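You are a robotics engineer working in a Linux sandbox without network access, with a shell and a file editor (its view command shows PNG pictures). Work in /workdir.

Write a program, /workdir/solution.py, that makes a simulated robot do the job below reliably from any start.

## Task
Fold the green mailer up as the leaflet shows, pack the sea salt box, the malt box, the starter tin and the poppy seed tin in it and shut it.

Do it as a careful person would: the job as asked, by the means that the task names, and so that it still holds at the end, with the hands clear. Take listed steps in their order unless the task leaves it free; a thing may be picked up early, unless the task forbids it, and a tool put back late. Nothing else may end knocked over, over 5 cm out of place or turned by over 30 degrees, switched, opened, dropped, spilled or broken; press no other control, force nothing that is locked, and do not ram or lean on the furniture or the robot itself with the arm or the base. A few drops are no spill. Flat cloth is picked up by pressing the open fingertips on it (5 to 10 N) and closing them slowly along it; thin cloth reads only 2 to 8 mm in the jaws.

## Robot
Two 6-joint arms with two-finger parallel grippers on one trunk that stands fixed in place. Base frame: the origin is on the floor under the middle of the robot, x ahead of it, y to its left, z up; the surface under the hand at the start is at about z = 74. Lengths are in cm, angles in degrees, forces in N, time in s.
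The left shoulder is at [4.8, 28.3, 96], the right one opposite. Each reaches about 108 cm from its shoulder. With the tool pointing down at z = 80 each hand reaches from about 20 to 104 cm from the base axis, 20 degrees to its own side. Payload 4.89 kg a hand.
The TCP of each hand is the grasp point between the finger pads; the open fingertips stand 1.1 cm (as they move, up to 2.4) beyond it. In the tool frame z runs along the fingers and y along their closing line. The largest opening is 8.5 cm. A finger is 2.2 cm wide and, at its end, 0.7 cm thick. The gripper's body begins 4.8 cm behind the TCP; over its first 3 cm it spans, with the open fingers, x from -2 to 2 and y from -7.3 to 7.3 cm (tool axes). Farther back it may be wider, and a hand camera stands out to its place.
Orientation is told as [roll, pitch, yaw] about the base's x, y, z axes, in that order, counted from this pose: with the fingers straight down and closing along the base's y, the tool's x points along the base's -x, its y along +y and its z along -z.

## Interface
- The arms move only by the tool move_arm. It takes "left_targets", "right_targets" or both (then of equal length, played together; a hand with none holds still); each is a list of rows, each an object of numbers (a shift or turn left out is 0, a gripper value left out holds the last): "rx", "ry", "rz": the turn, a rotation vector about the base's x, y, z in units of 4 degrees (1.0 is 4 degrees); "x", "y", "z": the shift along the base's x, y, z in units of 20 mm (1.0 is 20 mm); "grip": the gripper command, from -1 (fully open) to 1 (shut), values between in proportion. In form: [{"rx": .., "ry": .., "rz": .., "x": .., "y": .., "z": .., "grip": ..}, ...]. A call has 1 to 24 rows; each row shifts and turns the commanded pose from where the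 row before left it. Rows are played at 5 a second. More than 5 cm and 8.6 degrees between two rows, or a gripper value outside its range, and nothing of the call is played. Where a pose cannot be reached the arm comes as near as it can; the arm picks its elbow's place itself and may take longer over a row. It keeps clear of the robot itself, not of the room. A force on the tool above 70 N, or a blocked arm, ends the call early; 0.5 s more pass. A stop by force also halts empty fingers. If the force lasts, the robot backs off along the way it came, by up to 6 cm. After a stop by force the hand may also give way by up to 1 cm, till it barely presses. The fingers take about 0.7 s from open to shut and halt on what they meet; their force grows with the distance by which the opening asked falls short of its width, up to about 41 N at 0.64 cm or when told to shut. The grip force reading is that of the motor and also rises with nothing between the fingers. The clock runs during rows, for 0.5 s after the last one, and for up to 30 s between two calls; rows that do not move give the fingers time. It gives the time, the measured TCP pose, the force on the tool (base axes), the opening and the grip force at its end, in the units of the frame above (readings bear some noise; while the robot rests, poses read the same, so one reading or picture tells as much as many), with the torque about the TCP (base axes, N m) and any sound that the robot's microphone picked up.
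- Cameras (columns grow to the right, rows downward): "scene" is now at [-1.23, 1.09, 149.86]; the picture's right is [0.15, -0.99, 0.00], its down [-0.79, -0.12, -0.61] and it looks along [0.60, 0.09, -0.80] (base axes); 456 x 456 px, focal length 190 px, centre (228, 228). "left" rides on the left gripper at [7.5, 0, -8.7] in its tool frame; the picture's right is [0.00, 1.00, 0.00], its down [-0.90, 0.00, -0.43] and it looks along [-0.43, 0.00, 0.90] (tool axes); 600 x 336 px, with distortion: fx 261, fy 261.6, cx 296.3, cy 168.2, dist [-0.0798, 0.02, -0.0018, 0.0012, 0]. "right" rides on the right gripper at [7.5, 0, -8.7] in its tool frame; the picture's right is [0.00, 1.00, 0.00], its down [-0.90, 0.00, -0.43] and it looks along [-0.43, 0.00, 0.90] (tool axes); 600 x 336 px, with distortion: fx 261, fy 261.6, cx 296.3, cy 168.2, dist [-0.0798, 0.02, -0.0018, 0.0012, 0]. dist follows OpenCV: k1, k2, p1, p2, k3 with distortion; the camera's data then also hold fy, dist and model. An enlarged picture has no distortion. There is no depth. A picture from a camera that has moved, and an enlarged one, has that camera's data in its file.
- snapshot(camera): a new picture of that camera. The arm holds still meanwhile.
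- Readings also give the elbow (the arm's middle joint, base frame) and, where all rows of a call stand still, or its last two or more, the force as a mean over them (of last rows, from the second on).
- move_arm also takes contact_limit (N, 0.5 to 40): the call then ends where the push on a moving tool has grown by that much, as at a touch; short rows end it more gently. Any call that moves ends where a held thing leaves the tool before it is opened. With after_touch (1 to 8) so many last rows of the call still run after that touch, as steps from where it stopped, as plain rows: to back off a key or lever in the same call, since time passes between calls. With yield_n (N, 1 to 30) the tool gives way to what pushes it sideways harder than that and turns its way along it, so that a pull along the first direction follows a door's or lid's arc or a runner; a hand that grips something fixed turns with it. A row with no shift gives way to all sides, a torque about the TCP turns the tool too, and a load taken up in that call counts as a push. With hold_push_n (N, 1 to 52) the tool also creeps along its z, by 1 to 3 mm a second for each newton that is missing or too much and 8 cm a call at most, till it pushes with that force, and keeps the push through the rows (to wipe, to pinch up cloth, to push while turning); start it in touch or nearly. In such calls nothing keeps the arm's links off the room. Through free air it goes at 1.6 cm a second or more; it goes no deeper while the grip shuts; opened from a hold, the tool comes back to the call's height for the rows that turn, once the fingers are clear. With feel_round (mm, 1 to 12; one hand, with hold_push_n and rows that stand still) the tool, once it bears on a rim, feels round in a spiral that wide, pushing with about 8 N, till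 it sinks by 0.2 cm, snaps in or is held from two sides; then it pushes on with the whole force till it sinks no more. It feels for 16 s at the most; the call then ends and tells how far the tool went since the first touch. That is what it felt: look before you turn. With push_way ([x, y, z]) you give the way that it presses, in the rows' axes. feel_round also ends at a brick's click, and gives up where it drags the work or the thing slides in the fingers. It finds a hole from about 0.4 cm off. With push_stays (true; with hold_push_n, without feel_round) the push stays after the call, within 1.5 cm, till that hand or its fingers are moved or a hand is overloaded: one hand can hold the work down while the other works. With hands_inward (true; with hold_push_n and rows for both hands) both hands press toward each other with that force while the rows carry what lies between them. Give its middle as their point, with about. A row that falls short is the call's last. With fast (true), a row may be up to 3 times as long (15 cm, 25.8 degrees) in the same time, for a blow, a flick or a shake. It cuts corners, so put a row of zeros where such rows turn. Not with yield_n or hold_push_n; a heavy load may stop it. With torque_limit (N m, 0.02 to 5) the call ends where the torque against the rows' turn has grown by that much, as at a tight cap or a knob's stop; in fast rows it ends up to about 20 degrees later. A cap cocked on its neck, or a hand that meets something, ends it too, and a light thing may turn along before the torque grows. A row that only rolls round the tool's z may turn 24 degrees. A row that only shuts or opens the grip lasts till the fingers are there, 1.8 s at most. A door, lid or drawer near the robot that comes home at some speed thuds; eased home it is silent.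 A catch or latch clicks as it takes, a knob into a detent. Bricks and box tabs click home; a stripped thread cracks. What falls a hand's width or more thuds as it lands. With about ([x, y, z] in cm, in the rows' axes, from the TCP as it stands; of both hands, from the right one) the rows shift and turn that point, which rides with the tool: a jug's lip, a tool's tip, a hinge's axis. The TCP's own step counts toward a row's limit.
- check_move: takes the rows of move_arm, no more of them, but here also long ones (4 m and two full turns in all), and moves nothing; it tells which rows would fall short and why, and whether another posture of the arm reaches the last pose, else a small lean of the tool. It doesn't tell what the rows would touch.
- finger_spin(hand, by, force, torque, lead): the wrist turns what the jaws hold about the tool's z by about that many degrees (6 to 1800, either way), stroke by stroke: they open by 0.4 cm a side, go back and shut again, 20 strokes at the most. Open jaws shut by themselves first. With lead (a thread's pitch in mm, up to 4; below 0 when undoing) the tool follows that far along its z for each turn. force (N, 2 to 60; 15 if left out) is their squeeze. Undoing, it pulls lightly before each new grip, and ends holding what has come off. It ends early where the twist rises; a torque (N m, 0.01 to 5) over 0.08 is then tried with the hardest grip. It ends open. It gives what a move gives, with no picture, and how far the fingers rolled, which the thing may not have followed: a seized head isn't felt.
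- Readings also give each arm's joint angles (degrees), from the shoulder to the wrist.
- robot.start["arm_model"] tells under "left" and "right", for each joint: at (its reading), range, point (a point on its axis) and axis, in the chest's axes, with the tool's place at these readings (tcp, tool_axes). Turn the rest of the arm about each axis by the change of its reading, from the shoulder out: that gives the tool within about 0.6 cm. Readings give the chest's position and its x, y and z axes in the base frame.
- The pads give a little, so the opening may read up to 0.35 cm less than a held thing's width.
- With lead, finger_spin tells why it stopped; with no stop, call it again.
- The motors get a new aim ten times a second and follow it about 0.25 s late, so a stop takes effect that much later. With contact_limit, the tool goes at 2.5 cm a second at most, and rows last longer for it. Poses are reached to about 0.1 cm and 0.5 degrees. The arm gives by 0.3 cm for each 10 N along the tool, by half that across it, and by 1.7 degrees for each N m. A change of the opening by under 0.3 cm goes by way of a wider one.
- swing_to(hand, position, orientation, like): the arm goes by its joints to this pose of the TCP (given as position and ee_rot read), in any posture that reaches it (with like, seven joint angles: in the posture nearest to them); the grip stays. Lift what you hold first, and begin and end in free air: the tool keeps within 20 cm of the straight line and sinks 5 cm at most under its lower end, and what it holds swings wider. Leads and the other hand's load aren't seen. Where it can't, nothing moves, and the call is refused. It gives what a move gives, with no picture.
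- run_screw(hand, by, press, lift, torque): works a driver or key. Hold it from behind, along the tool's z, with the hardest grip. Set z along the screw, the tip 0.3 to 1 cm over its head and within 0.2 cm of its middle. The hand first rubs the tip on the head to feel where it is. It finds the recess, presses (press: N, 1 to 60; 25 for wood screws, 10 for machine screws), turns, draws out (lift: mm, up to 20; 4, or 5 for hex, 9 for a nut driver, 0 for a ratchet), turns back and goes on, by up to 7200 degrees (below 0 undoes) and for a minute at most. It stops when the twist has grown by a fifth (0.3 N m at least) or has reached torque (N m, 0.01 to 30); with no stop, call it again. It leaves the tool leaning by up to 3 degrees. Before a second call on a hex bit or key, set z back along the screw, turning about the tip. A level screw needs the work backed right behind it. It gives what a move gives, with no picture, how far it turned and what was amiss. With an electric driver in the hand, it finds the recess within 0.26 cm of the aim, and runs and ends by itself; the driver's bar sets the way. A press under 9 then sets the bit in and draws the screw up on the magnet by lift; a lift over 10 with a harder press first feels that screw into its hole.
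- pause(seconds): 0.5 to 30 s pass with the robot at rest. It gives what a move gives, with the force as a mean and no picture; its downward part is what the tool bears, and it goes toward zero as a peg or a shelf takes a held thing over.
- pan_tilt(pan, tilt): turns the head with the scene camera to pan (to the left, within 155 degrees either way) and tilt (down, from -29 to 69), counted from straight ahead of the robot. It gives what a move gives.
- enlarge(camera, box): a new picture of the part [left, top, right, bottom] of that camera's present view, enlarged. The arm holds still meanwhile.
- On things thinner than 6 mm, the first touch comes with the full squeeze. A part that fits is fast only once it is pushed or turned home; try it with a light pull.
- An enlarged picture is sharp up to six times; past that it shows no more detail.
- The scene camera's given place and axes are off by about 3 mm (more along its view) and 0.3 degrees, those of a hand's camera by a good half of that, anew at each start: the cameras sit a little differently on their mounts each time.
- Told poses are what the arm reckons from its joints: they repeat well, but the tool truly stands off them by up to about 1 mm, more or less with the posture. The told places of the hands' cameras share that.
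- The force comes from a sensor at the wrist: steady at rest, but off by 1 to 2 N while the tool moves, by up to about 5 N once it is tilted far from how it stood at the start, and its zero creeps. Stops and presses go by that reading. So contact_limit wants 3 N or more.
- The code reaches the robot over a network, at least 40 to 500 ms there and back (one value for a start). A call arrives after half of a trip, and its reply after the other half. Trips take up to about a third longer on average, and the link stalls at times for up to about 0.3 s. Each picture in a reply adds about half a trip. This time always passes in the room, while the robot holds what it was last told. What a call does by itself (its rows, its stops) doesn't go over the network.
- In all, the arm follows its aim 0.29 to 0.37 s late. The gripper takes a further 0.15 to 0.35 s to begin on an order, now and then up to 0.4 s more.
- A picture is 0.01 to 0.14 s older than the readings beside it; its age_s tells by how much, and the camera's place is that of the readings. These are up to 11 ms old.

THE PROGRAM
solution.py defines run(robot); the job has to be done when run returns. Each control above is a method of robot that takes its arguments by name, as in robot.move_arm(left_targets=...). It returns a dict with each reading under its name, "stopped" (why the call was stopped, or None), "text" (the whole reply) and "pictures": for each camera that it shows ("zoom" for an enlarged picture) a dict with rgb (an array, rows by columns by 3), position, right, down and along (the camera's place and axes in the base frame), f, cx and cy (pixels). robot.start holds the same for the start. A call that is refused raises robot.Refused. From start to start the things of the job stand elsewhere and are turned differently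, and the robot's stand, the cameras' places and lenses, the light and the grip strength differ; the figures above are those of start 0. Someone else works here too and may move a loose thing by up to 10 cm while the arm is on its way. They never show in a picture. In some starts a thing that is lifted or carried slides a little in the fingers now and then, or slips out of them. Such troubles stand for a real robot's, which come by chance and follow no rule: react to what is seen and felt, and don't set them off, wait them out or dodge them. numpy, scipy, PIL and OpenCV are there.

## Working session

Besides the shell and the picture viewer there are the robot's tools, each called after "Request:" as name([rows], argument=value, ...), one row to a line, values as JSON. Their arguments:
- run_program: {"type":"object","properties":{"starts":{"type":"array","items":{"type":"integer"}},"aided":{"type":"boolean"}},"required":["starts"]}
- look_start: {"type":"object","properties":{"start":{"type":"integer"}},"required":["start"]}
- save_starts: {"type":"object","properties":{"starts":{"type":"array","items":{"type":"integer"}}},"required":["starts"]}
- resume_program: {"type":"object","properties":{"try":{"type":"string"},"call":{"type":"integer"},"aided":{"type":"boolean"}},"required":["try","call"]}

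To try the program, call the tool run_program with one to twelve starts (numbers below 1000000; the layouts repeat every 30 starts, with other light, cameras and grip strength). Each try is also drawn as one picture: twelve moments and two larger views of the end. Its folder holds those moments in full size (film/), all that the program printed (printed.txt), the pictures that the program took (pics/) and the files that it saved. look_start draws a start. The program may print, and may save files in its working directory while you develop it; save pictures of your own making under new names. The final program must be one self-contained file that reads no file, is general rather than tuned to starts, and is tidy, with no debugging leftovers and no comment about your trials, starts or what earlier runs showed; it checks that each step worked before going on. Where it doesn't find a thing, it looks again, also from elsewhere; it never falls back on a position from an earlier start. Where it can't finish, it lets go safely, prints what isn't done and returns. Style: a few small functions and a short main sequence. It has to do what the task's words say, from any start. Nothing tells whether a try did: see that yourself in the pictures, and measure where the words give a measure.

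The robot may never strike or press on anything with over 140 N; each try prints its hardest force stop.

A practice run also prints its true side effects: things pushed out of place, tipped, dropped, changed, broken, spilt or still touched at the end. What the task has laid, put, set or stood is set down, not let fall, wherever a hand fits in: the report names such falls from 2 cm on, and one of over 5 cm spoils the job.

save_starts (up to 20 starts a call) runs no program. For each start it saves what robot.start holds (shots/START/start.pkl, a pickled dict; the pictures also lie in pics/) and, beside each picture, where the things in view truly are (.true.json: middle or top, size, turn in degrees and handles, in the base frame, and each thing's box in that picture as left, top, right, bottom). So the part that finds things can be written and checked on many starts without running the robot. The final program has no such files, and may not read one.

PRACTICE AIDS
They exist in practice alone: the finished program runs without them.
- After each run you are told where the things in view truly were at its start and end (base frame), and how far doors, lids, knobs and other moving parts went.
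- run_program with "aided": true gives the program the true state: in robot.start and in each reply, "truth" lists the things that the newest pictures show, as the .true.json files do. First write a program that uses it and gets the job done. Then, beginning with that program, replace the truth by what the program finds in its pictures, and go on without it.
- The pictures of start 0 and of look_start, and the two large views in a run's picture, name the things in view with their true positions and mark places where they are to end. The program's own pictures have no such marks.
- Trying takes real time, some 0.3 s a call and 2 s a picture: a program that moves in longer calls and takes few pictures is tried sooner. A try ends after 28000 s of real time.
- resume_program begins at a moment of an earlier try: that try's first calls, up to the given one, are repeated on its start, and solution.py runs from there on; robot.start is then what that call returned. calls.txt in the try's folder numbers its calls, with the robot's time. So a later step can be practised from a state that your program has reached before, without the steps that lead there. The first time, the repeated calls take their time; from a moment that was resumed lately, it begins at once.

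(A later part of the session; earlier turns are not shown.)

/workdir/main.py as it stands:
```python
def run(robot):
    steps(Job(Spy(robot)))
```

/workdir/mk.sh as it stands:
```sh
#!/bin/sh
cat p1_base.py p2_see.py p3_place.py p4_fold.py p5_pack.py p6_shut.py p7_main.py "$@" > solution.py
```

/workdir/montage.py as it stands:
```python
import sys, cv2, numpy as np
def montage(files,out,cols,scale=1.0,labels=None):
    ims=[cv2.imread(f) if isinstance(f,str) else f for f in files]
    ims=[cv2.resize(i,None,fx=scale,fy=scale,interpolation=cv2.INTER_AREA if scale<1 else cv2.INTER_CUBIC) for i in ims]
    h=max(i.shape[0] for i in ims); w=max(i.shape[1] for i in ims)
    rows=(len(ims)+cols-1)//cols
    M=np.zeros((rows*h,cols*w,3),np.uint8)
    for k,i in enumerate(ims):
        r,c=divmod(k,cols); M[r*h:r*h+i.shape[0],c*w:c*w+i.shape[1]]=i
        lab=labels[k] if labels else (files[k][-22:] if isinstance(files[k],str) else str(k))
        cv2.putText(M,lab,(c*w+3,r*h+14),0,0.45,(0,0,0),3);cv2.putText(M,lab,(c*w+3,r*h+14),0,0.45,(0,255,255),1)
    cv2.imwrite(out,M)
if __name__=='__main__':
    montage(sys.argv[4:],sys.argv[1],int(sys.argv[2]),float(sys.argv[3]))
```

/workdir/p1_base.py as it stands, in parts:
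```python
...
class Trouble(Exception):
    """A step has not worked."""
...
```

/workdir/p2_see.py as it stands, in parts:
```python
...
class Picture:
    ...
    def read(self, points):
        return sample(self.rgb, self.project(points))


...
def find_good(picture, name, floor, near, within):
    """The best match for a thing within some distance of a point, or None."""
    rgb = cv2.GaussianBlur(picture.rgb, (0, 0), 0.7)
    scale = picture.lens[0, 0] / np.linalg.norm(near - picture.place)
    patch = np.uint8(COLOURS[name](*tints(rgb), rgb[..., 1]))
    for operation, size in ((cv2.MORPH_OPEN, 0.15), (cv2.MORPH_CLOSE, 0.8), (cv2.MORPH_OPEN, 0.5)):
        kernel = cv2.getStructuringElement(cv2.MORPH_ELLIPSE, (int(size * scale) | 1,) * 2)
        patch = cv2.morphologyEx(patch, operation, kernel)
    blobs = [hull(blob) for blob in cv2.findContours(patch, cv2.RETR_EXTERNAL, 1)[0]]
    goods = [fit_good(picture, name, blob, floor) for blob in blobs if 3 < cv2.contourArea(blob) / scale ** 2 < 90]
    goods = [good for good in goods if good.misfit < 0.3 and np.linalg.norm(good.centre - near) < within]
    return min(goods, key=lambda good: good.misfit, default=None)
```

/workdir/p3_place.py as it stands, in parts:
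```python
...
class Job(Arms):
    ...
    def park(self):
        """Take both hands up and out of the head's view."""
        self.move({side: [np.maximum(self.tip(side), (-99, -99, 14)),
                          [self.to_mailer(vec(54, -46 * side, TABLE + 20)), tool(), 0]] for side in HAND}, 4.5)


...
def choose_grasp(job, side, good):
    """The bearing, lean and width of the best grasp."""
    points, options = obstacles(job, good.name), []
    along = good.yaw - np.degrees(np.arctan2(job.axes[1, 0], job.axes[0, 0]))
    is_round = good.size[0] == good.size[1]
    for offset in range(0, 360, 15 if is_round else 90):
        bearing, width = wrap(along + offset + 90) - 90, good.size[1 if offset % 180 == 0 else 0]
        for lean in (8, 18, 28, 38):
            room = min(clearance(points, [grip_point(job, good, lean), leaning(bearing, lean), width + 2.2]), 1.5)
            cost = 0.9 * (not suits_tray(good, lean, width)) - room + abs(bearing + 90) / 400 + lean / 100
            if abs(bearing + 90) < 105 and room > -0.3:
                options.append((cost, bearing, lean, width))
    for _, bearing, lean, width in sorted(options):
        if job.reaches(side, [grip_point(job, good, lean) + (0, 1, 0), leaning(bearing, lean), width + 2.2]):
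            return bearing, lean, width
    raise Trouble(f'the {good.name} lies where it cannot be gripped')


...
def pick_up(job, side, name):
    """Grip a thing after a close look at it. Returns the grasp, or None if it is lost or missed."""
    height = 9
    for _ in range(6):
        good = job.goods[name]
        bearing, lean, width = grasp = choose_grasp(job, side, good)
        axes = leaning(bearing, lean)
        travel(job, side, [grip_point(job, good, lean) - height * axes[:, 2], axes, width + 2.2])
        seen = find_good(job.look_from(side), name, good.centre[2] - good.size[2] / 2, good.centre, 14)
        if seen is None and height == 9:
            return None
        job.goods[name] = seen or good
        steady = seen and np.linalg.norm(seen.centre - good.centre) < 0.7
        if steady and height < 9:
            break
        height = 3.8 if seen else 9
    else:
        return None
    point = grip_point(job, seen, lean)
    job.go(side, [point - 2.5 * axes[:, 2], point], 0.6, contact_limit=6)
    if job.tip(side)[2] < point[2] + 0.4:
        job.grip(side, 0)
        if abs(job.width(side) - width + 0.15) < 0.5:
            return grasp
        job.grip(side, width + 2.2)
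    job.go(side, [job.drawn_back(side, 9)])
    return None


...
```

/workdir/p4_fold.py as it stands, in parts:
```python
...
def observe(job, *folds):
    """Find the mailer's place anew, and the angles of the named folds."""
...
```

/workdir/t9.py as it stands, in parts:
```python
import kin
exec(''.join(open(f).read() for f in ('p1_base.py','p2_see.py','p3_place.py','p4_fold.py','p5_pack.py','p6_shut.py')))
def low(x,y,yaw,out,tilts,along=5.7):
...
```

View /tmp/m.png

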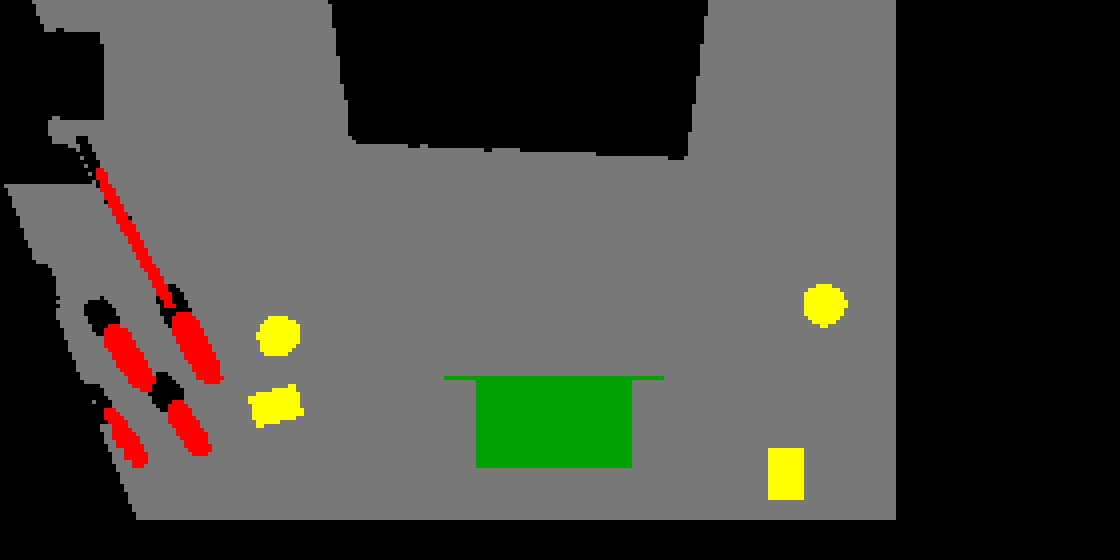

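```bash
cd /workdir; python3 - <<'E'
import re
def sub(f,a,b):
    s=open(f).read(); assert s.count(a)==1,(f,a,s.count(a)); open(f,'w').write(s.replace(a,b))
sub('p2_see.py','''    return min(goods, key=lambda good: good.misfit, default=None)''',
'''    return min(goods, key=lambda good: good.misfit + 0.2 * np.linalg.norm(good.centre - near) / within, default=None)''')
sub('p3_place.py','''    """The bearing, lean and width of the best grasp."""''','''    """The bearing, lean and width of the best grasp, or None."""''')
sub('p3_place.py','''    raise Trouble(f'the {good.name} lies where it cannot be gripped')
''','''    return None
''')
sub('p3_place.py','''        bearing, lean, width = grasp = choose_grasp(job, side, good)
''','''        grasp = choose_grasp(job, side, good)
        if grasp is None:
            return None
        bearing, lean, width = grasp
''')
sub('p3_place.py','''Returns the grasp, or None if it is lost or missed."""''','''Returns the grasp, or None if it was not gripped."""''')
sub('p5_pack.py','''    for _ in range(6):
        observe(job)
''','''    for _ in range(6):
        job.park()
        observe(job)
''')
E
grep -l "left the tool" runs/07[4-9]*/log.txt | wc -l; grep -h "put_down False\|pick_up None\|find_in_tray None" runs/07[4-9]*/log.txt | head; grep -c "sprung_open True" runs/07[79]*/log.txt; grep -c press_wall_top runs/07[79]*/log.txt; grep -h "slid\|slip" runs/07[4-9]*/printed.txt | head
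```

```text
18
runs/077_start10/log.txt:0
runs/077_start11/log.txt:0
runs/077_start12/log.txt:0
runs/077_start13/log.txt:0
runs/077_start2/log.txt:0
runs/077_start8/log.txt:0
runs/079_start10/log.txt:0
runs/079_start12/log.txt:0
runs/079_start14/log.txt:0
runs/079_start15/log.txt:0
runs/079_start16/log.txt:0
runs/079_start17/log.txt:0
runs/077_start10/log.txt:0
runs/077_start11/log.txt:2
runs/077_start12/log.txt:2
runs/077_start13/log.txt:2
runs/077_start2/log.txt:2
runs/077_start8/log.txt:2
runs/079_start10/log.txt:2
runs/079_start12/log.txt:2
runs/079_start14/log.txt:2
runs/079_start15/log.txt:2
runs/079_start16/log.txt:2
runs/079_start17/log.txt:2
```

```bash
cd /workdir; ./mk.sh pdev.py main.py; python3 -c "import ast;ast.parse(open('solution.py').read())"
```

```text
(no output)
```

Request:
run_program(starts=[14,18,19,20,21,22,23,24], aided=true)

```text
start 14: the program ran to its end; ended at 618 s after 293 calls; force stops 0; side effects: none; picture: runs/080_start14/film.png
truly, at the start (base frame, cm): green mailer middle [73.2, 3.8, 74.1], turned -96.0 degrees; sea salt box middle [73.8, 35.1, 74.9], turned -72.0 degrees; green mailer inside top [73.6, 3.7, 74.3], turned -96.0 degrees; malt box middle [73.7, -25.4, 74.9], turned -93.0 degrees; starter tin middle [82.5, 34.7, 74.9], turned 154.0 degrees; poppy seed tin middle [86.1, -33.4, 74.9], turned 165.0 degrees; green mailer left front ear middle [66.2, 16.0, 74.1], turned to -0.0 degrees (shut 90.0, open 0.0); green mailer left inner wall middle [75.3, 22.8, 74.1], turned to 0.0 degrees (shut 90.0, open 0.0); green mailer left wall top middle [75.0, 19.5, 74.1], turned to 0.0 degrees (shut 90.0, open 0.0); green mailer left outer wall middle [74.6, 16.1, 74.1], turned to -0.0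 degrees (shut 90.0, open 0.0); green mailer front wall middle [64.9, 4.7, 74.1], turned to 0.0 degrees (shut 90.0, open 0.0); blue handle middle [70.9, 46.0, 77.0], turned 0.0 degrees; green mailer left back ear middle [82.7, 14.2, 74.1], turned to 0.0 degrees (shut 90.0, open 0.0); red handle middle [80.9, 45.0, 77.0], turned 0.0 degrees; green mailer right front ear middle [63.7, -6.6, 74.1], turned to -0.0 degrees (shut 90.0, open 0.0); blue t-shirt middle [74.7, -63.5, 76.2], its own corners (two of the hem, then the upper outer ends) [[79.8, -61.2, 74.3], [74.3, -64.1, 74.2], [71.5, -57.3, 74.1], [79.1, -75.0, 74.1]], the middle of its top edge [70.2, -67.0, 74.2], 22% lying open
truly, at the end (base frame, cm): green mailer middle [73.0, 0.6, 74.1], turned -93.0 degrees; sea salt box middle [73.4, 3.5, 75.2], turned 0.0 degrees; green mailer inside top [73.4, 0.6, 74.3], turned -93.0 degrees; malt box middle [73.2, -2.3, 75.2], turned 177.0 degrees; starter tin middle [73.3, 3.9, 77.1], turned -175.0 degrees; poppy seed tin middle [73.0, -2.7, 77.1], turned 156.0 degrees; green mailer right wall top middle [72.5, -8.4, 80.3], turned to 81.2 degrees (shut 90.0, open 0.0); green mailer left wall top middle [73.6, 9.6, 80.2], turned to 93.9 degrees (shut 90.0, open 0.0); blue handle middle [70.9, 46.0, 77.0], turned 0.0 degrees; green mailer right front ear middle [69.2, -8.2, 77.3], turned to 89.4 degrees (shut 90.0, open 0.0); green mailer left front ear middle [70.3, 9.8, 77.3], turned to 89.4 degrees (shut 90.0, open 0.0); green mailer right outer wall middle [72.5, -8.7, 77.2], turned to 89.6 degrees (shut 90.0, open 0.0); green mailer left outer wall middle [73.6, 9.9, 77.2], turned to 89.6 degrees (shut 90.0, open 0.0); green mailer right inner wall middle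 [72.5, -8.0, 77.4], turned to 98.1 degrees (shut 90.0, open 0.0); green mailer left inner wall middle [73.5, 9.2, 77.2], turned to 85.4 degrees (shut 90.0, open 0.0); green mailer left lid wing middle [73.6, 8.8, 77.8], turned to 89.0 degrees (shut 90.0, open 0.0)
truly, parts that move: green mailer left front ear turns from 90 (shut) to 0 (open) degrees: -0 at the start, -0 to 169.7 on the way, 89.4 at the end; green mailer left inner wall turns from 90 (shut) to 0 (open) degrees: 0 at the start, 0 to 109.3 on the way, 85.4 at the end; green mailer left wall top turns from 90 (shut) to 0 (open) degrees: 0 at the start, 0 to 93.9 on the way, 93.9 at the end; green mailer left outer wall turns from 90 (shut) to 0 (open) degrees: -0 at the start, -0 to 90.3 on the way, 89.6 at the end; green mailer front wall turns from 90 (shut) to 0 (open) degrees: 0 at the start, -2.9 to 89.8 on the way, 84.7 at the end; green mailer left back ear turns from 90 (shut) to 0 (open) degrees: 0 at the start, -68.8 to 156.8 on the way, 89.5 at the end; green mailer right front ear turns from 90 (shut) to 0 (open) degrees: -0 at the start, -0 to 166.8 on the way, 89.4 at the end; green mailer back wall turns from 90 (shut) to 0 (open) degrees: -0 at the start, -0.3 to 160.6 on the way, 91.3 at the end
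ALL DONE err [-0.16 -0.03] -0.3 | BW=91 FW=85 LBE=90 LFE=89 LIW=85 LLW=89 LOW=90 LWT=94 LID=91 RBE=90 RFE=89 RIW=98 RLW=103 ROW=90 RWT=81 TF=88

start 18: the program ran to its end; ended at 662 s after 367 calls; force stops 0; side effects: none; picture: runs/080_start18/film.png
truly, at the start (base frame, cm): green mailer middle [76.7, 4.2, 74.1], turned -57.0 degrees; sea salt box middle [72.7, 32.6, 74.9], turned 118.0 degrees; green mailer inside top [77.0, 4.4, 74.3], turned -57.0 degrees; malt box middle [67.8, -14.6, 74.9], turned 101.0 degrees; starter tin middle [77.6, 42.6, 74.9], turned -97.0 degrees; poppy seed tin middle [74.8, -26.5, 74.9], turned 162.0 degrees; green mailer left inner wall middle [66.1, 20.1, 74.1], turned to 0.0 degrees (shut 90.0, open 0.0); green mailer right front ear middle [76.0, -9.9, 74.1], turned to -0.0 degrees (shut 90.0, open 0.0); green mailer left wall top middle [68.0, 17.4, 74.1], turned to 0.0 degrees (shut 90.0, open 0.0); green mailer left outer wall middle [69.8, 14.5, 74.1], turned to -0.0 degrees (shut 90.0, open 0.0); green mailer front wall middle [69.6, -0.5, 74.1], turned to 0.0 degrees (shut 90.0, open 0.0); green mailer left front ear middle [63.5, 9.1, 74.1], turned to -0.0 degrees (shut 90.0, open 0.0); blue handle middle [70.9, 51.0, 77.0], turned 0.0 degrees; green mailer right outer wall middle [83.5, -6.1, 74.1], turned to -0.0 degrees (shut 90.0, open 0.0); green mailer right wall top middle [85.4, -9.0, 74.1], turned to 0.0 degrees (shut 90.0, open 0.0); green mailer right inner wall middle [87.2, -11.7, 74.1], turned to 0.0 degrees (shut 90.0, open 0.0)
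truly, at the end (base frame, cm): green mailer middle [73.6, 1.8, 74.1], turned -95.0 degrees; sea salt box middle [74.1, 5.0, 75.2], turned 175.0 degrees; green mailer inside top [74.0, 1.8, 74.3], turned -95.0 degrees; malt box middle [73.6, -1.3, 75.2], turned 176.0 degrees; starter tin middle [74.0, 4.9, 77.1], turned -137.0 degrees; poppy seed tin middle [73.3, -1.6, 77.1], turned 143.0 degrees; green mailer left wall top middle [74.4, 10.8, 80.3], turned to 81.6 degrees (shut 90.0, open 0.0); green mailer right wall top middle [72.9, -7.2, 80.3], turned to 80.9 degrees (shut 90.0, open 0.0); green mailer left front ear middle [71.0, 11.1, 77.3], turned to 89.7 degrees (shut 90.0, open 0.0); green mailer right front ear middle [69.5, -6.9, 77.3], turned to 89.6 degrees (shut 90.0, open 0.0); green mailer left outer wall middle [74.4, 11.1, 77.2], turned to 89.6 degrees (shut 90.0, open 0.0); green mailer right outer wall middle [72.9, -7.5, 77.2], turned to 89.6 degrees (shut 90.0, open 0.0); green mailer left inner wall middle [74.3, 10.4, 77.4], turned to 97.6 degrees (shut 90.0, open 0.0); green mailer left lid wing middle [74.4, 10.0, 77.8], turned to 89.0 degrees (shut 90.0, open 0.0); green mailer right inner wall middle [72.9, -6.8, 77.4], turned to 98.3 degrees (shut 90.0, open 0.0); green mailer right lid wing middle [73.1, -5.9, 77.8], turned to 103.3 degrees (shut 90.0, open 0.0)
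truly, parts that move: green mailer left inner wall turns from 90 (shut) to 0 (open) degrees: 0 at the start, 0 to 109.1 on the way, 97.6 at the end; green mailer right front ear turns from 90 (shut) to 0 (open) degrees: -0 at the start, -0 to 166.2 on the way, 89.6 at the end; green mailer left wall top turns from 90 (shut) to 0 (open) degrees: 0 at the start, 0 to 81.6 on the way, 81.6 at the end; green mailer left outer wall turns from 90 (shut) to 0 (open) degrees: -0 at the start, -0 to 90.4 on the way, 89.6 at the end; green mailer front wall turns from 90 (shut) to 0 (open) degrees: 0 at the start, -3 to 89.9 on the way, 82.8 at the end; green mailer left front ear turns from 90 (shut) to 0 (open) degrees: -0 at the start, -0 to 168.3 on the way, 89.7 at the end; green mailer right outer wall turns from 90 (shut) to 0 (open) degrees: -0 at the start, -0 to 90 on the way, 89.6 at the end; green mailer right wall top turns from 90 (shut) to 0 (open) degrees: 0 at the start, -0.6 to 98.6 on the way, 80.9 at the end
ALL DONE err [0.19 0.10] -0.0 | BW=91 FW=83 LBE=90 LFE=90 LIW=98 LLW=89 LOW=90 LWT=82 LID=91 RBE=90 RFE=90 RIW=98 RLW=103 ROW=90 RWT=81 TF=88

start 19: the program ran to its end; ended at 555 s after 274 calls; force stops 0; side effects: none; picture: runs/080_start19/film.png
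truly, at the start (base frame, cm): green mailer middle [72.4, 3.3, 74.1], turned -94.0 degrees; sea salt box middle [83.5, 29.2, 74.9], turned 42.0 degrees; green mailer inside top [72.8, 3.3, 74.3], turned -94.0 degrees; malt box middle [65.0, -24.7, 74.9], turned -3.0 degrees; starter tin middle [75.7, 32.9, 74.9], turned 174.0 degrees; poppy seed tin middle [87.2, -34.1, 74.9], turned -67.0 degrees; blue handle middle [70.9, 46.0, 77.0], turned 0.0 degrees; red handle middle [80.9, 45.0, 77.0], turned 0.0 degrees; yellow handle middle [69.9, 54.5, 77.0], turned 0.0 degrees; green handle middle [79.9, 53.5, 77.0], turned 0.0 degrees; carrying post middle [91.4, 51.0, 80.8], turned -90.0 degrees; green mailer left inner wall middle [73.7, 22.4, 74.1], turned to 0.0 degrees (shut 90.0, open 0.0); green mailer right inner wall middle [71.1, -15.7, 74.1], turned to 0.0 degrees (shut 90.0, open 0.0); green mailer left wall top middle [73.5, 19.1, 74.1], turned to 0.0 degrees (shut 90.0, open 0.0); small stand middle [91.4, 51.0, 75.3], turned -90.0 degrees; green mailer right wall top middle [71.3, -12.4, 74.1], turned to 0.0 degrees (shut 90.0, open 0.0)
truly, at the end (base frame, cm): green mailer middle [73.2, 2.1, 74.1], turned -97.0 degrees; sea salt box middle [73.7, 5.3, 75.2], turned -8.0 degrees; green mailer inside top [73.6, 2.0, 74.3], turned -97.0 degrees; malt box middle [73.0, -0.7, 75.2], turned -7.0 degrees; starter tin middle [73.6, 5.5, 77.1], turned 166.0 degrees; poppy seed tin middle [72.8, -1.0, 77.1], turned -68.0 degrees; blue handle middle [70.9, 46.0, 77.0], turned 0.0 degrees; green mailer left wall top middle [74.3, 11.0, 80.3], turned to 80.5 degrees (shut 90.0, open 0.0); green mailer right wall top middle [72.1, -6.9, 80.3], turned to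 83.2 degrees (shut 90.0, open 0.0); green mailer left front ear middle [70.9, 11.4, 77.3], turned to 89.4 degrees (shut 90.0, open 0.0); green mailer right front ear middle [68.7, -6.4, 77.3], turned to 89.7 degrees (shut 90.0, open 0.0); green mailer left outer wall middle [74.4, 11.4, 77.2], turned to 89.6 degrees (shut 90.0, open 0.0); green mailer right outer wall middle [72.1, -7.2, 77.2], turned to 89.6 degrees (shut 90.0, open 0.0); red handle middle [80.9, 45.0, 77.0], turned 0.0 degrees; green mailer left inner wall middle [74.3, 10.7, 77.4], turned to 98.7 degrees (shut 90.0, open 0.0); green mailer left lid wing middle [74.3, 10.2, 77.8], turned to 89.0 degrees (shut 90.0, open 0.0)
truly, parts that move: green mailer left inner wall turns from 90 (shut) to 0 (open) degrees: 0 at the start, 0 to 111.5 on the way, 98.7 at the end; green mailer right inner wall turns from 90 (shut) to 0 (open) degrees: 0 at the start, 0 to 109.6 on the way, 96.1 at the end; green mailer left wall top turns from 90 (shut) to 0 (open) degrees: 0 at the start, 0 to 99 on the way, 80.5 at the end; green mailer right wall top turns from 90 (shut) to 0 (open) degrees: 0 at the start, -0.6 to 98 on the way, 83.2 at the end; green mailer left front ear turns from 90 (shut) to 0 (open) degrees: -0 at the start, -0 to 168.4 on the way, 89.4 at the end; green mailer left outer wall turns from 90 (shut) to 0 (open) degrees: -0 at the start, -0 to 90.3 on the way, 89.6 at the end; green mailer left back ear turns from 90 (shut) to 0 (open) degrees: 0 at the start, -72 to 159.1 on the way, 89.5 at the end; green mailer back wall turns from 90 (shut) to 0 (open) degrees: -0 at the start, -0.3 to 161.4 on the way, 91.3 at the end
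ALL DONE err [0.07 0.00] -0.3 | BW=91 FW=83 LBE=90 LFE=89 LIW=99 LLW=89 LOW=90 LWT=80 LID=91 RBE=90 RFE=90 RIW=96 RLW=103 ROW=90 RWT=83 TF=88

start 20: the program ran to its end; ended at 549 s after 235 calls; force stops 0; side effects: none; picture: runs/080_start20/film.png
truly, at the start (base frame, cm): green mailer middle [76.1, -5.8, 74.1], turned -115.0 degrees; sea salt box middle [72.1, 31.0, 74.9], turned -129.0 degrees; green mailer inside top [76.5, -5.9, 74.3], turned -115.0 degrees; malt box middle [86.9, -35.5, 74.9], turned 171.0 degrees; starter tin middle [89.8, 23.2, 74.9], turned 129.0 degrees; poppy seed tin middle [101.3, -34.0, 74.9], turned 5.0 degrees; blue handle middle [75.9, 41.0, 77.0], turned 0.0 degrees; red handle middle [85.9, 40.0, 77.0], turned 0.0 degrees; yellow handle middle [74.9, 49.5, 77.0], turned 0.0 degrees; green mailer right inner wall middle [68.1, -23.1, 74.1], turned to 0.0 degrees (shut 90.0, open 0.0); green mailer right wall top middle [69.5, -20.1, 74.1], turned to 0.0 degrees (shut 90.0, open 0.0); green handle middle [84.9, 48.5, 77.0], turned 0.0 degrees; green mailer right outer wall middle [70.9, -17.0, 74.1], turned to -0.0 degrees (shut 90.0, open 0.0); green mailer left front ear middle [73.3, 8.0, 74.1], turned to -0.0 degrees (shut 90.0, open 0.0); green mailer right back ear middle [78.9, -19.6, 74.1], turned to 0.0 degrees (shut 90.0, open 0.0); green mailer left inner wall middle [84.0, 11.6, 74.1], turned to 0.0 degrees (shut 90.0, open 0.0)
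truly, at the end (base frame, cm): green mailer middle [77.0, 4.2, 74.1], turned -84.0 degrees; sea salt box middle [76.9, 7.0, 75.2], turned -173.0 degrees; green mailer inside top [77.4, 4.3, 74.3], turned -84.0 degrees; malt box middle [77.3, 3.0, 76.2], turned -174.0 degrees; starter tin middle [89.8, 23.2, 74.9], turned 129.0 degrees; poppy seed tin middle [101.3, -34.0, 74.9], turned 5.0 degrees; green mailer tuck flap middle [82.3, 4.8, 93.4], turned to 0.7 degrees (shut 90.0, open 0.0); green mailer lid middle [82.4, 4.8, 85.5], turned to -0.5 degrees (shut 90.0, open 0.0); green mailer left lid wing middle [81.2, 15.2, 85.5], turned to 1.1 degrees (shut 90.0, open 0.0); green mailer right lid wing middle [83.5, -5.6, 85.5], turned to 1.1 degrees (shut 90.0, open 0.0); green mailer left wall top middle [76.0, 13.2, 80.3], turned to 80.9 degrees (shut 90.0, open 0.0); green mailer right wall top middle [78.0, -4.7, 80.3], turned to 81.5 degrees (shut 90.0, open 0.0); green mailer front wall middle [71.6, 3.6, 77.2], turned to 89.5 degrees (shut 90.0, open 0.0); green mailer back wall middle [82.4, 4.8, 77.2], turned to 90.4 degrees (shut 90.0, open 0.0); green mailer left inner wall middle [76.1, 12.8, 77.4], turned to 98.3 degrees (shut 90.0, open 0.0); green mailer left outer wall middle [76.0, 13.5, 77.2], turned to 89.6 degrees (shut 90.0, open 0.0)
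truly, parts that move: green mailer right inner wall turns from 90 (shut) to 0 (open) degrees: 0 at the start, 0 to 109.1 on the way, 97.7 at the end; green mailer right wall top turns from 90 (shut) to 0 (open) degrees: 0 at the start, 0 to 99.1 on the way, 81.5 at the end; green mailer right outer wall turns from 90 (shut) to 0 (open) degrees: -0 at the start, -0 to 90.3 on the way, 89.6 at the end; green mailer left front ear turns from 90 (shut) to 0 (open) degrees: -0 at the start, -0 to 166.5 on the way, 89.5 at the end; green mailer right back ear turns from 90 (shut) to 0 (open) degrees: 0 at the start, -53.4 to 158 on the way, 89.5 at the end; green mailer left inner wall turns from 90 (shut) to 0 (open) degrees: 0 at the start, 0 to 109.6 on the way, 98.3 at the end; green mailer right front ear turns from 90 (shut) to 0 (open) degrees: -0 at the start, -0 to 166.5 on the way, 89.5 at the end; green mailer back wall turns from 90 (shut) to 0 (open) degrees: -0 at the start, -0.2 to 156 on the way, 90.4 at the end
536s #229 TROUBLE a hand did not get to its place l[-44.2 -18.5 20.1] F[-1 -0 0] w0.0 r[-0.7 0.5 3.0] F[1 -4 17] w3.8

start 21: the program ran to its end; ended at 601 s after 316 calls; force stops 0; side effects: none; picture: runs/080_start21/film.png
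truly, at the start (base frame, cm): green mailer middle [85.7, -5.0, 74.1], turned 73.0 degrees; sea salt box middle [75.3, 26.0, 74.9], turned 34.0 degrees; green mailer inside top [85.4, -4.9, 74.3], turned 73.0 degrees; malt box middle [87.8, -38.1, 74.9], turned 120.0 degrees; starter tin middle [86.8, 38.4, 74.9], turned 79.0 degrees; poppy seed tin middle [72.0, -31.9, 74.9], turned -73.0 degrees; green mailer right lid wing middle [72.8, 10.0, 74.1], turned to 0.0 degrees (shut 90.0, open 0.0); green mailer left inner wall middle [80.0, -23.2, 74.1], turned to 0.0 degrees (shut 90.0, open 0.0); green mailer right back ear middle [81.2, 8.3, 74.1], turned to 0.0 degrees (shut 90.0, open 0.0); green mailer tuck flap middle [62.2, 2.3, 74.1], turned to -0.0 degrees (shut 90.0, open 0.0); green mailer left lid wing middle [66.6, -10.0, 74.1], turned to 0.0 degrees (shut 90.0, open 0.0); green mailer left back ear middle [74.4, -13.4, 74.1], turned to 0.0 degrees (shut 90.0, open 0.0); blue handle middle [70.9, 46.0, 77.0], turned 0.0 degrees; green mailer left wall top middle [81.0, -20.1, 74.1], turned to 0.0 degrees (shut 90.0, open 0.0); green mailer lid middle [69.7, 0.0, 74.1], turned to -0.0 degrees (shut 90.0, open 0.0); red handle middle [80.9, 45.0, 77.0], turned 0.0 degrees
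truly, at the end (base frame, cm): green mailer middle [73.8, 0.0, 74.1], turned -92.0 degrees; sea salt box middle [74.1, 3.1, 75.2], turned -2.0 degrees; green mailer inside top [74.2, 0.0, 74.3], turned -92.0 degrees; malt box middle [74.0, -2.9, 75.2], turned 178.0 degrees; starter tin middle [74.1, 3.4, 77.1], turned 112.0 degrees; green mailer left wall top middle [74.2, 9.0, 80.3], turned to 81.8 degrees (shut 90.0, open 0.0); green mailer right wall top middle [73.4, -9.0, 80.3], turned to 81.2 degrees (shut 90.0, open 0.0); green mailer left front ear middle [70.8, 9.2, 77.3], turned to 89.6 degrees (shut 90.0, open 0.0); green mailer right front ear middle [70.0, -8.8, 77.3], turned to 89.5 degrees (shut 90.0, open 0.0); blue handle middle [70.9, 46.0, 77.0], turned 0.0 degrees; green mailer left outer wall middle [74.2, 9.4, 77.2], turned to 89.6 degrees (shut 90.0, open 0.0); green mailer right outer wall middle [73.4, -9.3, 77.2], turned to 89.6 degrees (shut 90.0, open 0.0); green mailer left inner wall middle [74.2, 8.7, 77.4], turned to 97.5 degrees (shut 90.0, open 0.0); green mailer left lid wing middle [74.2, 8.3, 77.8], turned to 89.0 degrees (shut 90.0, open 0.0); green mailer right inner wall middle [73.4, -8.6, 77.4], turned to 98.1 degrees (shut 90.0, open 0.0); green mailer right lid wing middle [73.6, -7.7, 77.8], turned to 103.3 degrees (shut 90.0, open 0.0)
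truly, parts that move: green mailer right lid wing turns from 90 (shut) to 0 (open) degrees: 0 at the start, 0 to 172 on the way, 103.3 at the end; green mailer left inner wall turns from 90 (shut) to 0 (open) degrees: 0 at the start, 0 to 109.8 on the way, 97.5 at the end; green mailer right back ear turns from 90 (shut) to 0 (open) degrees: 0 at the start, -58.8 to 158.4 on the way, 89.5 at the end; green mailer tuck flap turns from 90 (shut) to 0 (open) degrees: -0 at the start, -0 to 113 on the way, 88.1 at the end; green mailer left lid wing turns from 90 (shut) to 0 (open) degrees: 0 at the start, 0 to 157.9 on the way, 89 at the end; green mailer left back ear turns from 90 (shut) to 0 (open) degrees: 0 at the start, -58.8 to 160.3 on the way, 89.5 at the end; green mailer left wall top turns from 90 (shut) to 0 (open) degrees: 0 at the start, -0.6 to 81.8 on the way, 81.8 at the end; green mailer lid turns from 90 (shut) to 0 (open) degrees: -0 at the start, -4.8 to 91.3 on the way, 91.3 at the end
ALL DONE err [0.03 0.06] -0.5 | BW=91 FW=83 LBE=90 LFE=90 LIW=98 LLW=89 LOW=90 LWT=82 LID=91 RBE=90 RFE=90 RIW=98 RLW=103 ROW=90 RWT=81 TF=88

start 22: the program ran to its end; ended at 586 s after 295 calls; force stops 0; side effects: none; picture: runs/080_start22/film.png
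truly, at the start (base frame, cm): green mailer middle [72.0, -8.6, 74.1], turned -97.0 degrees; sea salt box middle [85.0, 26.3, 74.9], turned -107.0 degrees; green mailer inside top [72.4, -8.7, 74.3], turned -97.0 degrees; malt box middle [89.0, -40.3, 74.9], turned -107.0 degrees; starter tin middle [94.1, 10.9, 74.9], turned 95.0 degrees; poppy seed tin middle [69.2, -41.5, 74.9], turned 11.0 degrees; green mailer left front ear middle [65.1, 3.7, 74.1], turned to -0.0 degrees (shut 90.0, open 0.0); green mailer left inner wall middle [74.3, 10.3, 74.1], turned to 0.0 degrees (shut 90.0, open 0.0); green mailer left wall top middle [73.9, 7.0, 74.1], turned to 0.0 degrees (shut 90.0, open 0.0); green mailer right inner wall middle [69.6, -27.6, 74.1], turned to 0.0 degrees (shut 90.0, open 0.0); green mailer right front ear middle [62.3, -18.9, 74.1], turned to -0.0 degrees (shut 90.0, open 0.0); green mailer left outer wall middle [73.5, 3.7, 74.1], turned to -0.0 degrees (shut 90.0, open 0.0); green mailer front wall middle [63.6, -7.6, 74.1], turned to 0.0 degrees (shut 90.0, open 0.0); green mailer right wall top middle [70.0, -24.3, 74.1], turned to 0.0 degrees (shut 90.0, open 0.0); green mailer right outer wall middle [70.5, -20.9, 74.1], turned to -0.0 degrees (shut 90.0, open 0.0); blue handle middle [70.9, 36.0, 77.0], turned 0.0 degrees
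truly, at the end (base frame, cm): green mailer middle [73.5, -6.5, 74.1], turned -95.0 degrees; sea salt box middle [74.2, -3.7, 75.2], turned 175.0 degrees; green mailer inside top [73.9, -6.5, 74.3], turned -95.0 degrees; malt box middle [73.4, -9.4, 75.2], turned 176.0 degrees; starter tin middle [74.2, -3.3, 77.1], turned 85.0 degrees; blue handle middle [70.9, 36.0, 77.0], turned 0.0 degrees; green mailer left wall top middle [74.3, 2.5, 80.2], turned to 93.9 degrees (shut 90.0, open 0.0); green mailer right wall top middle [72.7, -15.5, 80.3], turned to 82.0 degrees (shut 90.0, open 0.0); green mailer left front ear middle [71.0, 2.8, 77.3], turned to 89.4 degrees (shut 90.0, open 0.0); green mailer right front ear middle [69.4, -15.2, 77.3], turned to 89.4 degrees (shut 90.0, open 0.0); red handle middle [80.9, 35.0, 77.0], turned 0.0 degrees; green mailer left outer wall middle [74.3, 2.8, 77.2], turned to 89.6 degrees (shut 90.0, open 0.0); green mailer right outer wall middle [72.7, -15.8, 77.2], turned to 89.6 degrees (shut 90.0, open 0.0); green mailer left inner wall middle [74.2, 2.1, 77.2], turned to 85.4 degrees (shut 90.0, open 0.0); green mailer left lid wing middle [74.3, 1.7, 77.8], turned to 89.0 degrees (shut 90.0, open 0.0); green mailer right inner wall middle [72.7, -15.1, 77.3], turned to 97.2 degrees (shut 90.0, open 0.0)
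truly, parts that move: green mailer left front ear turns from 90 (shut) to 0 (open) degrees: -0 at the start, -0 to 168.3 on the way, 89.4 at the end; green mailer left inner wall turns from 90 (shut) to 0 (open) degrees: 0 at the start, 0 to 109.2 on the way, 85.4 at the end; green mailer left wall top turns from 90 (shut) to 0 (open) degrees: 0 at the start, -0.6 to 98.9 on the way, 93.9 at the end; green mailer right inner wall turns from 90 (shut) to 0 (open) degrees: 0 at the start, 0 to 109.7 on the way, 97.2 at the end; green mailer right front ear turns from 90 (shut) to 0 (open) degrees: -0 at the start, -0 to 166.7 on the way, 89.4 at the end; green mailer left outer wall turns from 90 (shut) to 0 (open) degrees: -0 at the start, -0 to 90.1 on the way, 89.6 at the end; green mailer front wall turns from 90 (shut) to 0 (open) degrees: 0 at the start, -3 to 89.7 on the way, 84.7 at the end; green mailer right wall top turns from 90 (shut) to 0 (open) degrees: 0 at the start, 0 to 99 on the way, 82 at the end
ALL DONE err [0.02 0.02] -0.6 | BW=91 FW=85 LBE=90 LFE=89 LIW=85 LLW=89 LOW=90 LWT=94 LID=91 RBE=90 RFE=89 RIW=97 RLW=103 ROW=90 RWT=82 TF=88

start 23: the program ran to its end; ended at 582 s after 329 calls; force stops 0; side effects: none; picture: runs/080_start23/film.png
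truly, at the start (base frame, cm): green mailer middle [73.6, -1.4, 74.1], turned -115.0 degrees; sea salt box middle [79.6, 25.5, 74.9], turned 60.0 degrees; green mailer inside top [74.0, -1.6, 74.3], turned -115.0 degrees; malt box middle [75.7, -28.5, 74.9], turned 155.0 degrees; starter tin middle [91.0, 23.4, 74.9], turned -154.0 degrees; poppy seed tin middle [86.0, -37.1, 74.9], turned 104.0 degrees; green mailer left front ear middle [71.0, 12.4, 74.1], turned to -0.0 degrees (shut 90.0, open 0.0); green mailer front wall middle [66.0, 2.2, 74.1], turned to 0.0 degrees (shut 90.0, open 0.0); blue handle middle [70.9, 41.0, 77.0], turned 0.0 degrees; green mailer right inner wall middle [65.5, -18.7, 74.1], turned to 0.0 degrees (shut 90.0, open 0.0); green mailer right wall top middle [66.9, -15.7, 74.1], turned to 0.0 degrees (shut 90.0, open 0.0); green mailer right outer wall middle [68.4, -12.6, 74.1], turned to -0.0 degrees (shut 90.0, open 0.0); green mailer right back ear middle [76.3, -15.2, 74.1], turned to 0.0 degrees (shut 90.0, open 0.0); green mailer left outer wall middle [78.9, 9.8, 74.1], turned to -0.0 degrees (shut 90.0, open 0.0); green mailer left wall top middle [80.4, 12.9, 74.1], turned to 0.0 degrees (shut 90.0, open 0.0); green mailer left inner wall middle [81.8, 15.9, 74.1], turned to 0.0 degrees (shut 90.0, open 0.0)
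truly, at the end (base frame, cm): green mailer middle [72.9, -2.2, 74.1], turned -92.0 degrees; sea salt box middle [73.0, 0.6, 75.2], turned -2.0 degrees; green mailer inside top [73.3, -2.2, 74.3], turned -92.0 degrees; malt box middle [72.9, -5.0, 75.2], turned 179.0 degrees; starter tin middle [73.0, 1.1, 77.1], turned -166.0 degrees; poppy seed tin middle [72.7, -5.3, 77.1], turned 102.0 degrees; blue handle middle [70.9, 41.0, 77.0], turned 0.0 degrees; green mailer right wall top middle [72.6, -11.2, 80.3], turned to 81.4 degrees (shut 90.0, open 0.0); green mailer left wall top middle [73.3, 6.8, 80.3], turned to 81.2 degrees (shut 90.0, open 0.0); green mailer right front ear middle [69.2, -11.1, 77.3], turned to 89.8 degrees (shut 90.0, open 0.0); green mailer left front ear middle [69.9, 6.9, 77.3], turned to 89.7 degrees (shut 90.0, open 0.0); green mailer right outer wall middle [72.6, -11.5, 77.2], turned to 89.6 degrees (shut 90.0, open 0.0); green mailer left outer wall middle [73.3, 7.2, 77.2], turned to 89.6 degrees (shut 90.0, open 0.0); green mailer right inner wall middle [72.6, -10.8, 77.4], turned to 97.8 degrees (shut 90.0, open 0.0); green mailer left inner wall middle [73.2, 6.4, 77.4], turned to 98.0 degrees (shut 90.0, open 0.0); green mailer left lid wing middle [73.3, 6.0, 77.8], turned to 89.0 degrees (shut 90.0, open 0.0)
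truly, parts that move: green mailer left front ear turns from 90 (shut) to 0 (open) degrees: -0 at the start, -0 to 166.7 on the way, 89.7 at the end; green mailer front wall turns from 90 (shut) to 0 (open) degrees: 0 at the start, -3.2 to 89.8 on the way, 82.8 at the end; green mailer right inner wall turns from 90 (shut) to 0 (open) degrees: 0 at the start, 0 to 109.3 on the way, 97.8 at the end; green mailer right wall top turns from 90 (shut) to 0 (open) degrees: 0 at the start, 0 to 98.7 on the way, 81.4 at the end; green mailer right outer wall turns from 90 (shut) to 0 (open) degrees: -0 at the start, -0 to 90.2 on the way, 89.6 at the end; green mailer right back ear turns from 90 (shut) to 0 (open) degrees: 0 at the start, -63.7 to 157.2 on the way, 89.5 at the end; green mailer left outer wall turns from 90 (shut) to 0 (open) degrees: -0 at the start, -0 to 90.1 on the way, 89.6 at the end; green mailer left wall top turns from 90 (shut) to 0 (open) degrees: 0 at the start, -0.6 to 98.8 on the way, 81.2 at the end
ALL DONE err [-0.06 0.08] 0.2 | BW=91 FW=83 LBE=90 LFE=90 LIW=98 LLW=89 LOW=90 LWT=81 LID=91 RBE=90 RFE=90 RIW=98 RLW=103 ROW=90 RWT=81 TF=88

start 24: the program ran to its end; ended at 143 s after 67 calls; force stops 0; side effects: none; picture: runs/080_start24/film.png
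truly, at the start (base frame, cm): green mailer middle [87.2, 2.8, 74.1], turned 71.0 degrees; sea salt box middle [87.1, 32.6, 74.9], turned 88.0 degrees; green mailer inside top [86.8, 2.9, 74.3], turned 71.0 degrees; malt box middle [74.9, -23.4, 74.9], turned -82.0 degrees; starter tin middle [70.0, 31.5, 74.9], turned 13.0 degrees; poppy seed tin middle [88.7, -35.2, 74.9], turned 128.0 degrees; blue handle middle [75.9, 41.0, 77.0], turned 0.0 degrees; red handle middle [85.9, 40.0, 77.0], turned 0.0 degrees; yellow handle middle [74.9, 49.5, 77.0], turned 0.0 degrees; green handle middle [84.9, 48.5, 77.0], turned 0.0 degrees; green mailer right lid wing middle [74.8, 18.3, 74.1], turned to 0.0 degrees (shut 90.0, open 0.0); carrying post middle [96.4, 46.0, 80.8], turned -90.0 degrees; green mailer right back ear middle [83.1, 16.3, 74.1], turned to 0.0 degrees (shut 90.0, open 0.0); green mailer tuck flap middle [63.9, 11.0, 74.1], turned to -0.0 degrees (shut 90.0, open 0.0); green mailer left inner wall middle [80.8, -15.2, 74.1], turned to 0.0 degrees (shut 90.0, open 0.0); green mailer lid middle [71.4, 8.4, 74.1], turned to -0.0 degrees (shut 90.0, open 0.0)
truly, at the end (base frame, cm): green mailer middle [77.8, -1.9, 74.2], turned -6.0 degrees; sea salt box middle [87.1, 32.6, 74.9], turned 88.0 degrees; green mailer inside top [77.9, -1.5, 74.3], turned -6.0 degrees; starter tin middle [70.0, 31.5, 74.9], turned 13.0 degrees; poppy seed tin middle [88.7, -35.2, 74.9], turned 128.0 degrees; green mailer right front ear middle [88.2, -11.4, 74.2], turned to 0.1 degrees (shut 90.0, open 0.0); green mailer right wall top middle [93.5, -3.7, 74.2], turned to -0.0 degrees (shut 90.0, open 0.0); green mailer right outer wall middle [90.1, -3.3, 74.2],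 turned to 0.1 degrees (shut 90.0, open 0.0); green mailer right inner wall middle [96.8, -4.0, 74.2], turned to -0.0 degrees (shut 90.0, open 0.0); green mailer front wall middle [76.9, -10.3, 74.2], turned to 0.1 degrees (shut 90.0, open 0.0); green mailer right back ear middle [90.0, 5.1, 74.2], turned to 0.1 degrees (shut 90.0, open 0.0); leaflet middle [118.0, -11.7, 87.3], turned -98.0 degrees; green mailer left lid wing middle [69.3, 15.9, 74.2], turned to 0.0 degrees (shut 90.0, open 0.0); green mailer back wall middle [78.7, 6.5, 74.2], turned to -0.1 degrees (shut 90.0, open 0.0); green mailer tuck flap middle [80.6, 22.6, 74.2], turned to 0.1 degrees (shut 90.0, open 0.0); green mailer lid middle [79.7, 14.7, 74.2], turned to -0.0 degrees (shut 90.0, open 0.0)
truly, parts that move: green mailer right lid wing turns from 90 (shut) to 0 (open) degrees: 0 at the start, 0 to 0 on the way, 0 at the end; green mailer right back ear turns from 90 (shut) to 0 (open) degrees: 0 at the start, 0 to 0.1 on the way, 0.1 at the end; green mailer tuck flap turns from 90 (shut) to 0 (open) degrees: -0 at the start, -0 to 0.1 on the way, 0.1 at the end; green mailer left inner wall turns from 90 (shut) to 0 (open) degrees: 0 at the start, 0 to 0 on the way, 0 at the end; green mailer lid turns from 90 (shut) to 0 (open) degrees: -0 at the start, -0.1 to -0 on the way, -0 at the end; green mailer back wall turns from 90 (shut) to 0 (open) degrees: -0 at the start, -0.1 to -0 on the way, -0.1 at the end; green mailer left lid wing turns from 90 (shut) to 0 (open) degrees: 0 at the start, 0 to 0 on the way, 0 at the end; green mailer right outer wall turns from 90 (shut) to 0 (open) degrees: -0 at the start, -0 to 0.1 on the way, 0.1 at the end
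134s #62 TROUBLE a hand did not get to its place l[-24.3 -2.3 7.0] F[1 -0 1] w0.0 r[9.3 20.7 7.0] F[-0 0 0] w0.0
```

```bash
cd /workdir; tail -22 runs/080_start20/log.txt | cut -c1-220; echo; cat runs/080_start24/log.txt | cut -c1-300; echo; grep -h "put_down False\|pick_up None\|find_in_tray None\|sprung_open True\|STOPPED" runs/080*/log.txt | cut -c1-200; grep -c slide_blank runs/080*/log.txt
```

```text
349s #138 observe [77.4 -3.3 -90.4] e[0.0 0.1]-0
349s #138 SAVED hand1
349s #139 observe [77.4 -3.4 -90.3] e[0.1 0.1]-0 back=87/86
373s #147 observe [77.3 -3.4 -90.1] e[0.1 0.1]-0 back=91/91 LO=92/90
392s #154 sprung_open False err [0.05 0.11] -0.1 | BW=90 FW=90 LBE=90 LFE=90 LIW=99 LOW=90 LWT=80 RBE=90 RFE=90 RIW=98 ROW=90 RWT=82
400s #157 press_wall_top clicks 2
408s #161 observe [77.3 -3.3 -90.1] e[0.0 0.1]-0 back=91/90 front=89/90 LO=88/90 RO=88/90
408s #161 SAVED fold_side_walls
412s #163 observe [77.3 -3.3 -90.1] e[0.0 0.1]-0
433s #175 pick_up [-37.9 8.0 3.8] w3.80 sea [72 31]m0.05 e[0.0 0.1]
433s #175 choose_slot [-2.8 0.4 0.3]
447s #180 put_down True [-2.8 0.4 0.9]
452s #184 find_in_tray [-2.9 0.9 1.2] m0.19 e[0.6 0.1 0.0]
458s #187 observe [77.3 -3.4 -90.1] e[0.1 -0.0]-0
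479s #199 pick_up [-99.9 8.0 3.8] w3.80 malt[87 -35]m0.07 e[0.2 0.0]
479s #199 choose_slot [2.8 0.4 0.3]
   stop: stopped in row 8 (right hand): the held thing left the tool
500s #211 observe [77.1 4.2 -83.6] e[0.0 0.1]0
528s #227 pick_up [-104.4 8.0 3.8] w3.80 malt[88 -29]m0.07 e[0.3 -0.1]
528s #227 choose_slot [-0.7 0.4 0.3]
536s #229 TROUBLE a hand did not get to its place l[-44.2 -18.5 20.1] F[-1 -0 0] w0.0 r[-0.7 0.5 3.0] F[1 -4 17] w3.8
err [0.04 0.12] 0.4 | BW=90 FW=90 LBE=90 LFE=90 LIW=98 LOW=90 LWT=81 RBE=90 RFE=90 RIW=98 ROW=90 RWT=82

25s #11 calibrate edge [65.10 -0.38] corr [-0.86 -0.41 0.00]
25s #11 SAVED calibrate
29s #15 choose_goal [72.1 -2.0 -90.4] from [87.1 2.7 70.3] err [0.09 -0.09] -0.7 | malt[75 -24]m0.05 e[-0.2 -0.3] popp[89 -36]m0.19 e[0.5 -0.6] sea [87 33]m0.06 e[0.3 0.1] star[70 32]m0.12 e[0.4 0.3]
51s #26 pick_up [-169.6 8.0 3.8] w3.80 malt[75 -23]m0.10 e[-0.0 0.1]
62s #30 put_down True [28.5 -1.9 0.6]
90s #43 slide_blank [8 22 -14 -6] from [87.1 2.7 70.3] to [77.8 -3.5 -12.5] l[-25.1 5.2 0.2] F[0 -1 4] w0.0 r[13.2 4.0 0.1] F[0 -1 -0] w0.0 STOPPED
122s #57 slide_blank [8 22 -14 -6] from [82.6 -0.7 40.5] to [77.6 -3.7 -12.8] l[-19.1 20.0 0.2] F[1 -2 5] w0.0 r[5.8 -11.4 0.1] F[-0 0 -1] w0.0 None
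   text: ['right hand out of reach, approached as far as the arm can: row 14 (row 14: joint 3 at its end (1 is at the shoulder); short by 0.4 cm and 0.0 degrees)']
134s #62 TROUBLE a hand did not get to its place l[-24.3 -2.3 7.0] F[1 -0 1] w0.0 r[9.3 20.7 7.0] F[-0 0 0] w0.0
err [0.10 -0.12] -0.6 | 
   text: ['right hand out of reach, approached as far as the arm can: row 2 (row 2: joint 3 at its end (1 is at the shoulder); short by 1.0 cm and 0.0 degrees)']

128s #80 put_down False [30.5 10.5 0.6]
90s #43 slide_blank [8 22 -14 -6] from [87.1 2.7 70.3] to [77.8 -3.5 -12.5] l[-25.1 5.2 0.2] F[0 -1 4] w0.0 r[13.2 4.0 0.1] F[0 -1 -0] w0.0 STOPPED
runs/080_start14/log.txt:1
runs/080_start18/log.txt:2
runs/080_start19/log.txt:1
runs/080_start20/log.txt:2
runs/080_start21/log.txt:2
runs/080_start22/log.txt:1
runs/080_start23/log.txt:2
runs/080_start24/log.txt:2
```

```bash
cd /workdir; sed -n '198,214p' runs/080_start20/calls.txt; cd runs/080_start20/pics; f=$(ls *.png | tail -14 | head -9); python3 /workdir/montage.py /tmp/a.png 3 0.6 $f; echo $f; cat ../printed.txt | tail -5
```

```text
198 476.5 s move_arm
199 478.9 s move_arm
200 481.4 s move_arm
201 483.0 s move_arm
202 485.9 s move_arm
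203 487.5 s move_arm
204 488.0 s snapshot
205 489.7 s move_arm
206 491.4 s move_arm
207 491.9 s snapshot
208 497.4 s move_arm
209 499.9 s move_arm
210 500.4 s enlarge
211 501.3 s enlarge
212 502.4 s enlarge
213 503.2 s enlarge
214 504.1 s check_move
228_zoom.png 229_zoom.png 233_right.png 237_right.png 245_right.png 248_right.png 251_zoom.png 252_zoom.png 253_zoom.png
536s #229 TROUBLE a hand did not get to its place l[-44.2 -18.5 20.1] F[-1 -0 0] w0.0 r[-0.7 0.5 3.0] F[1 -4 17] w3.8
```

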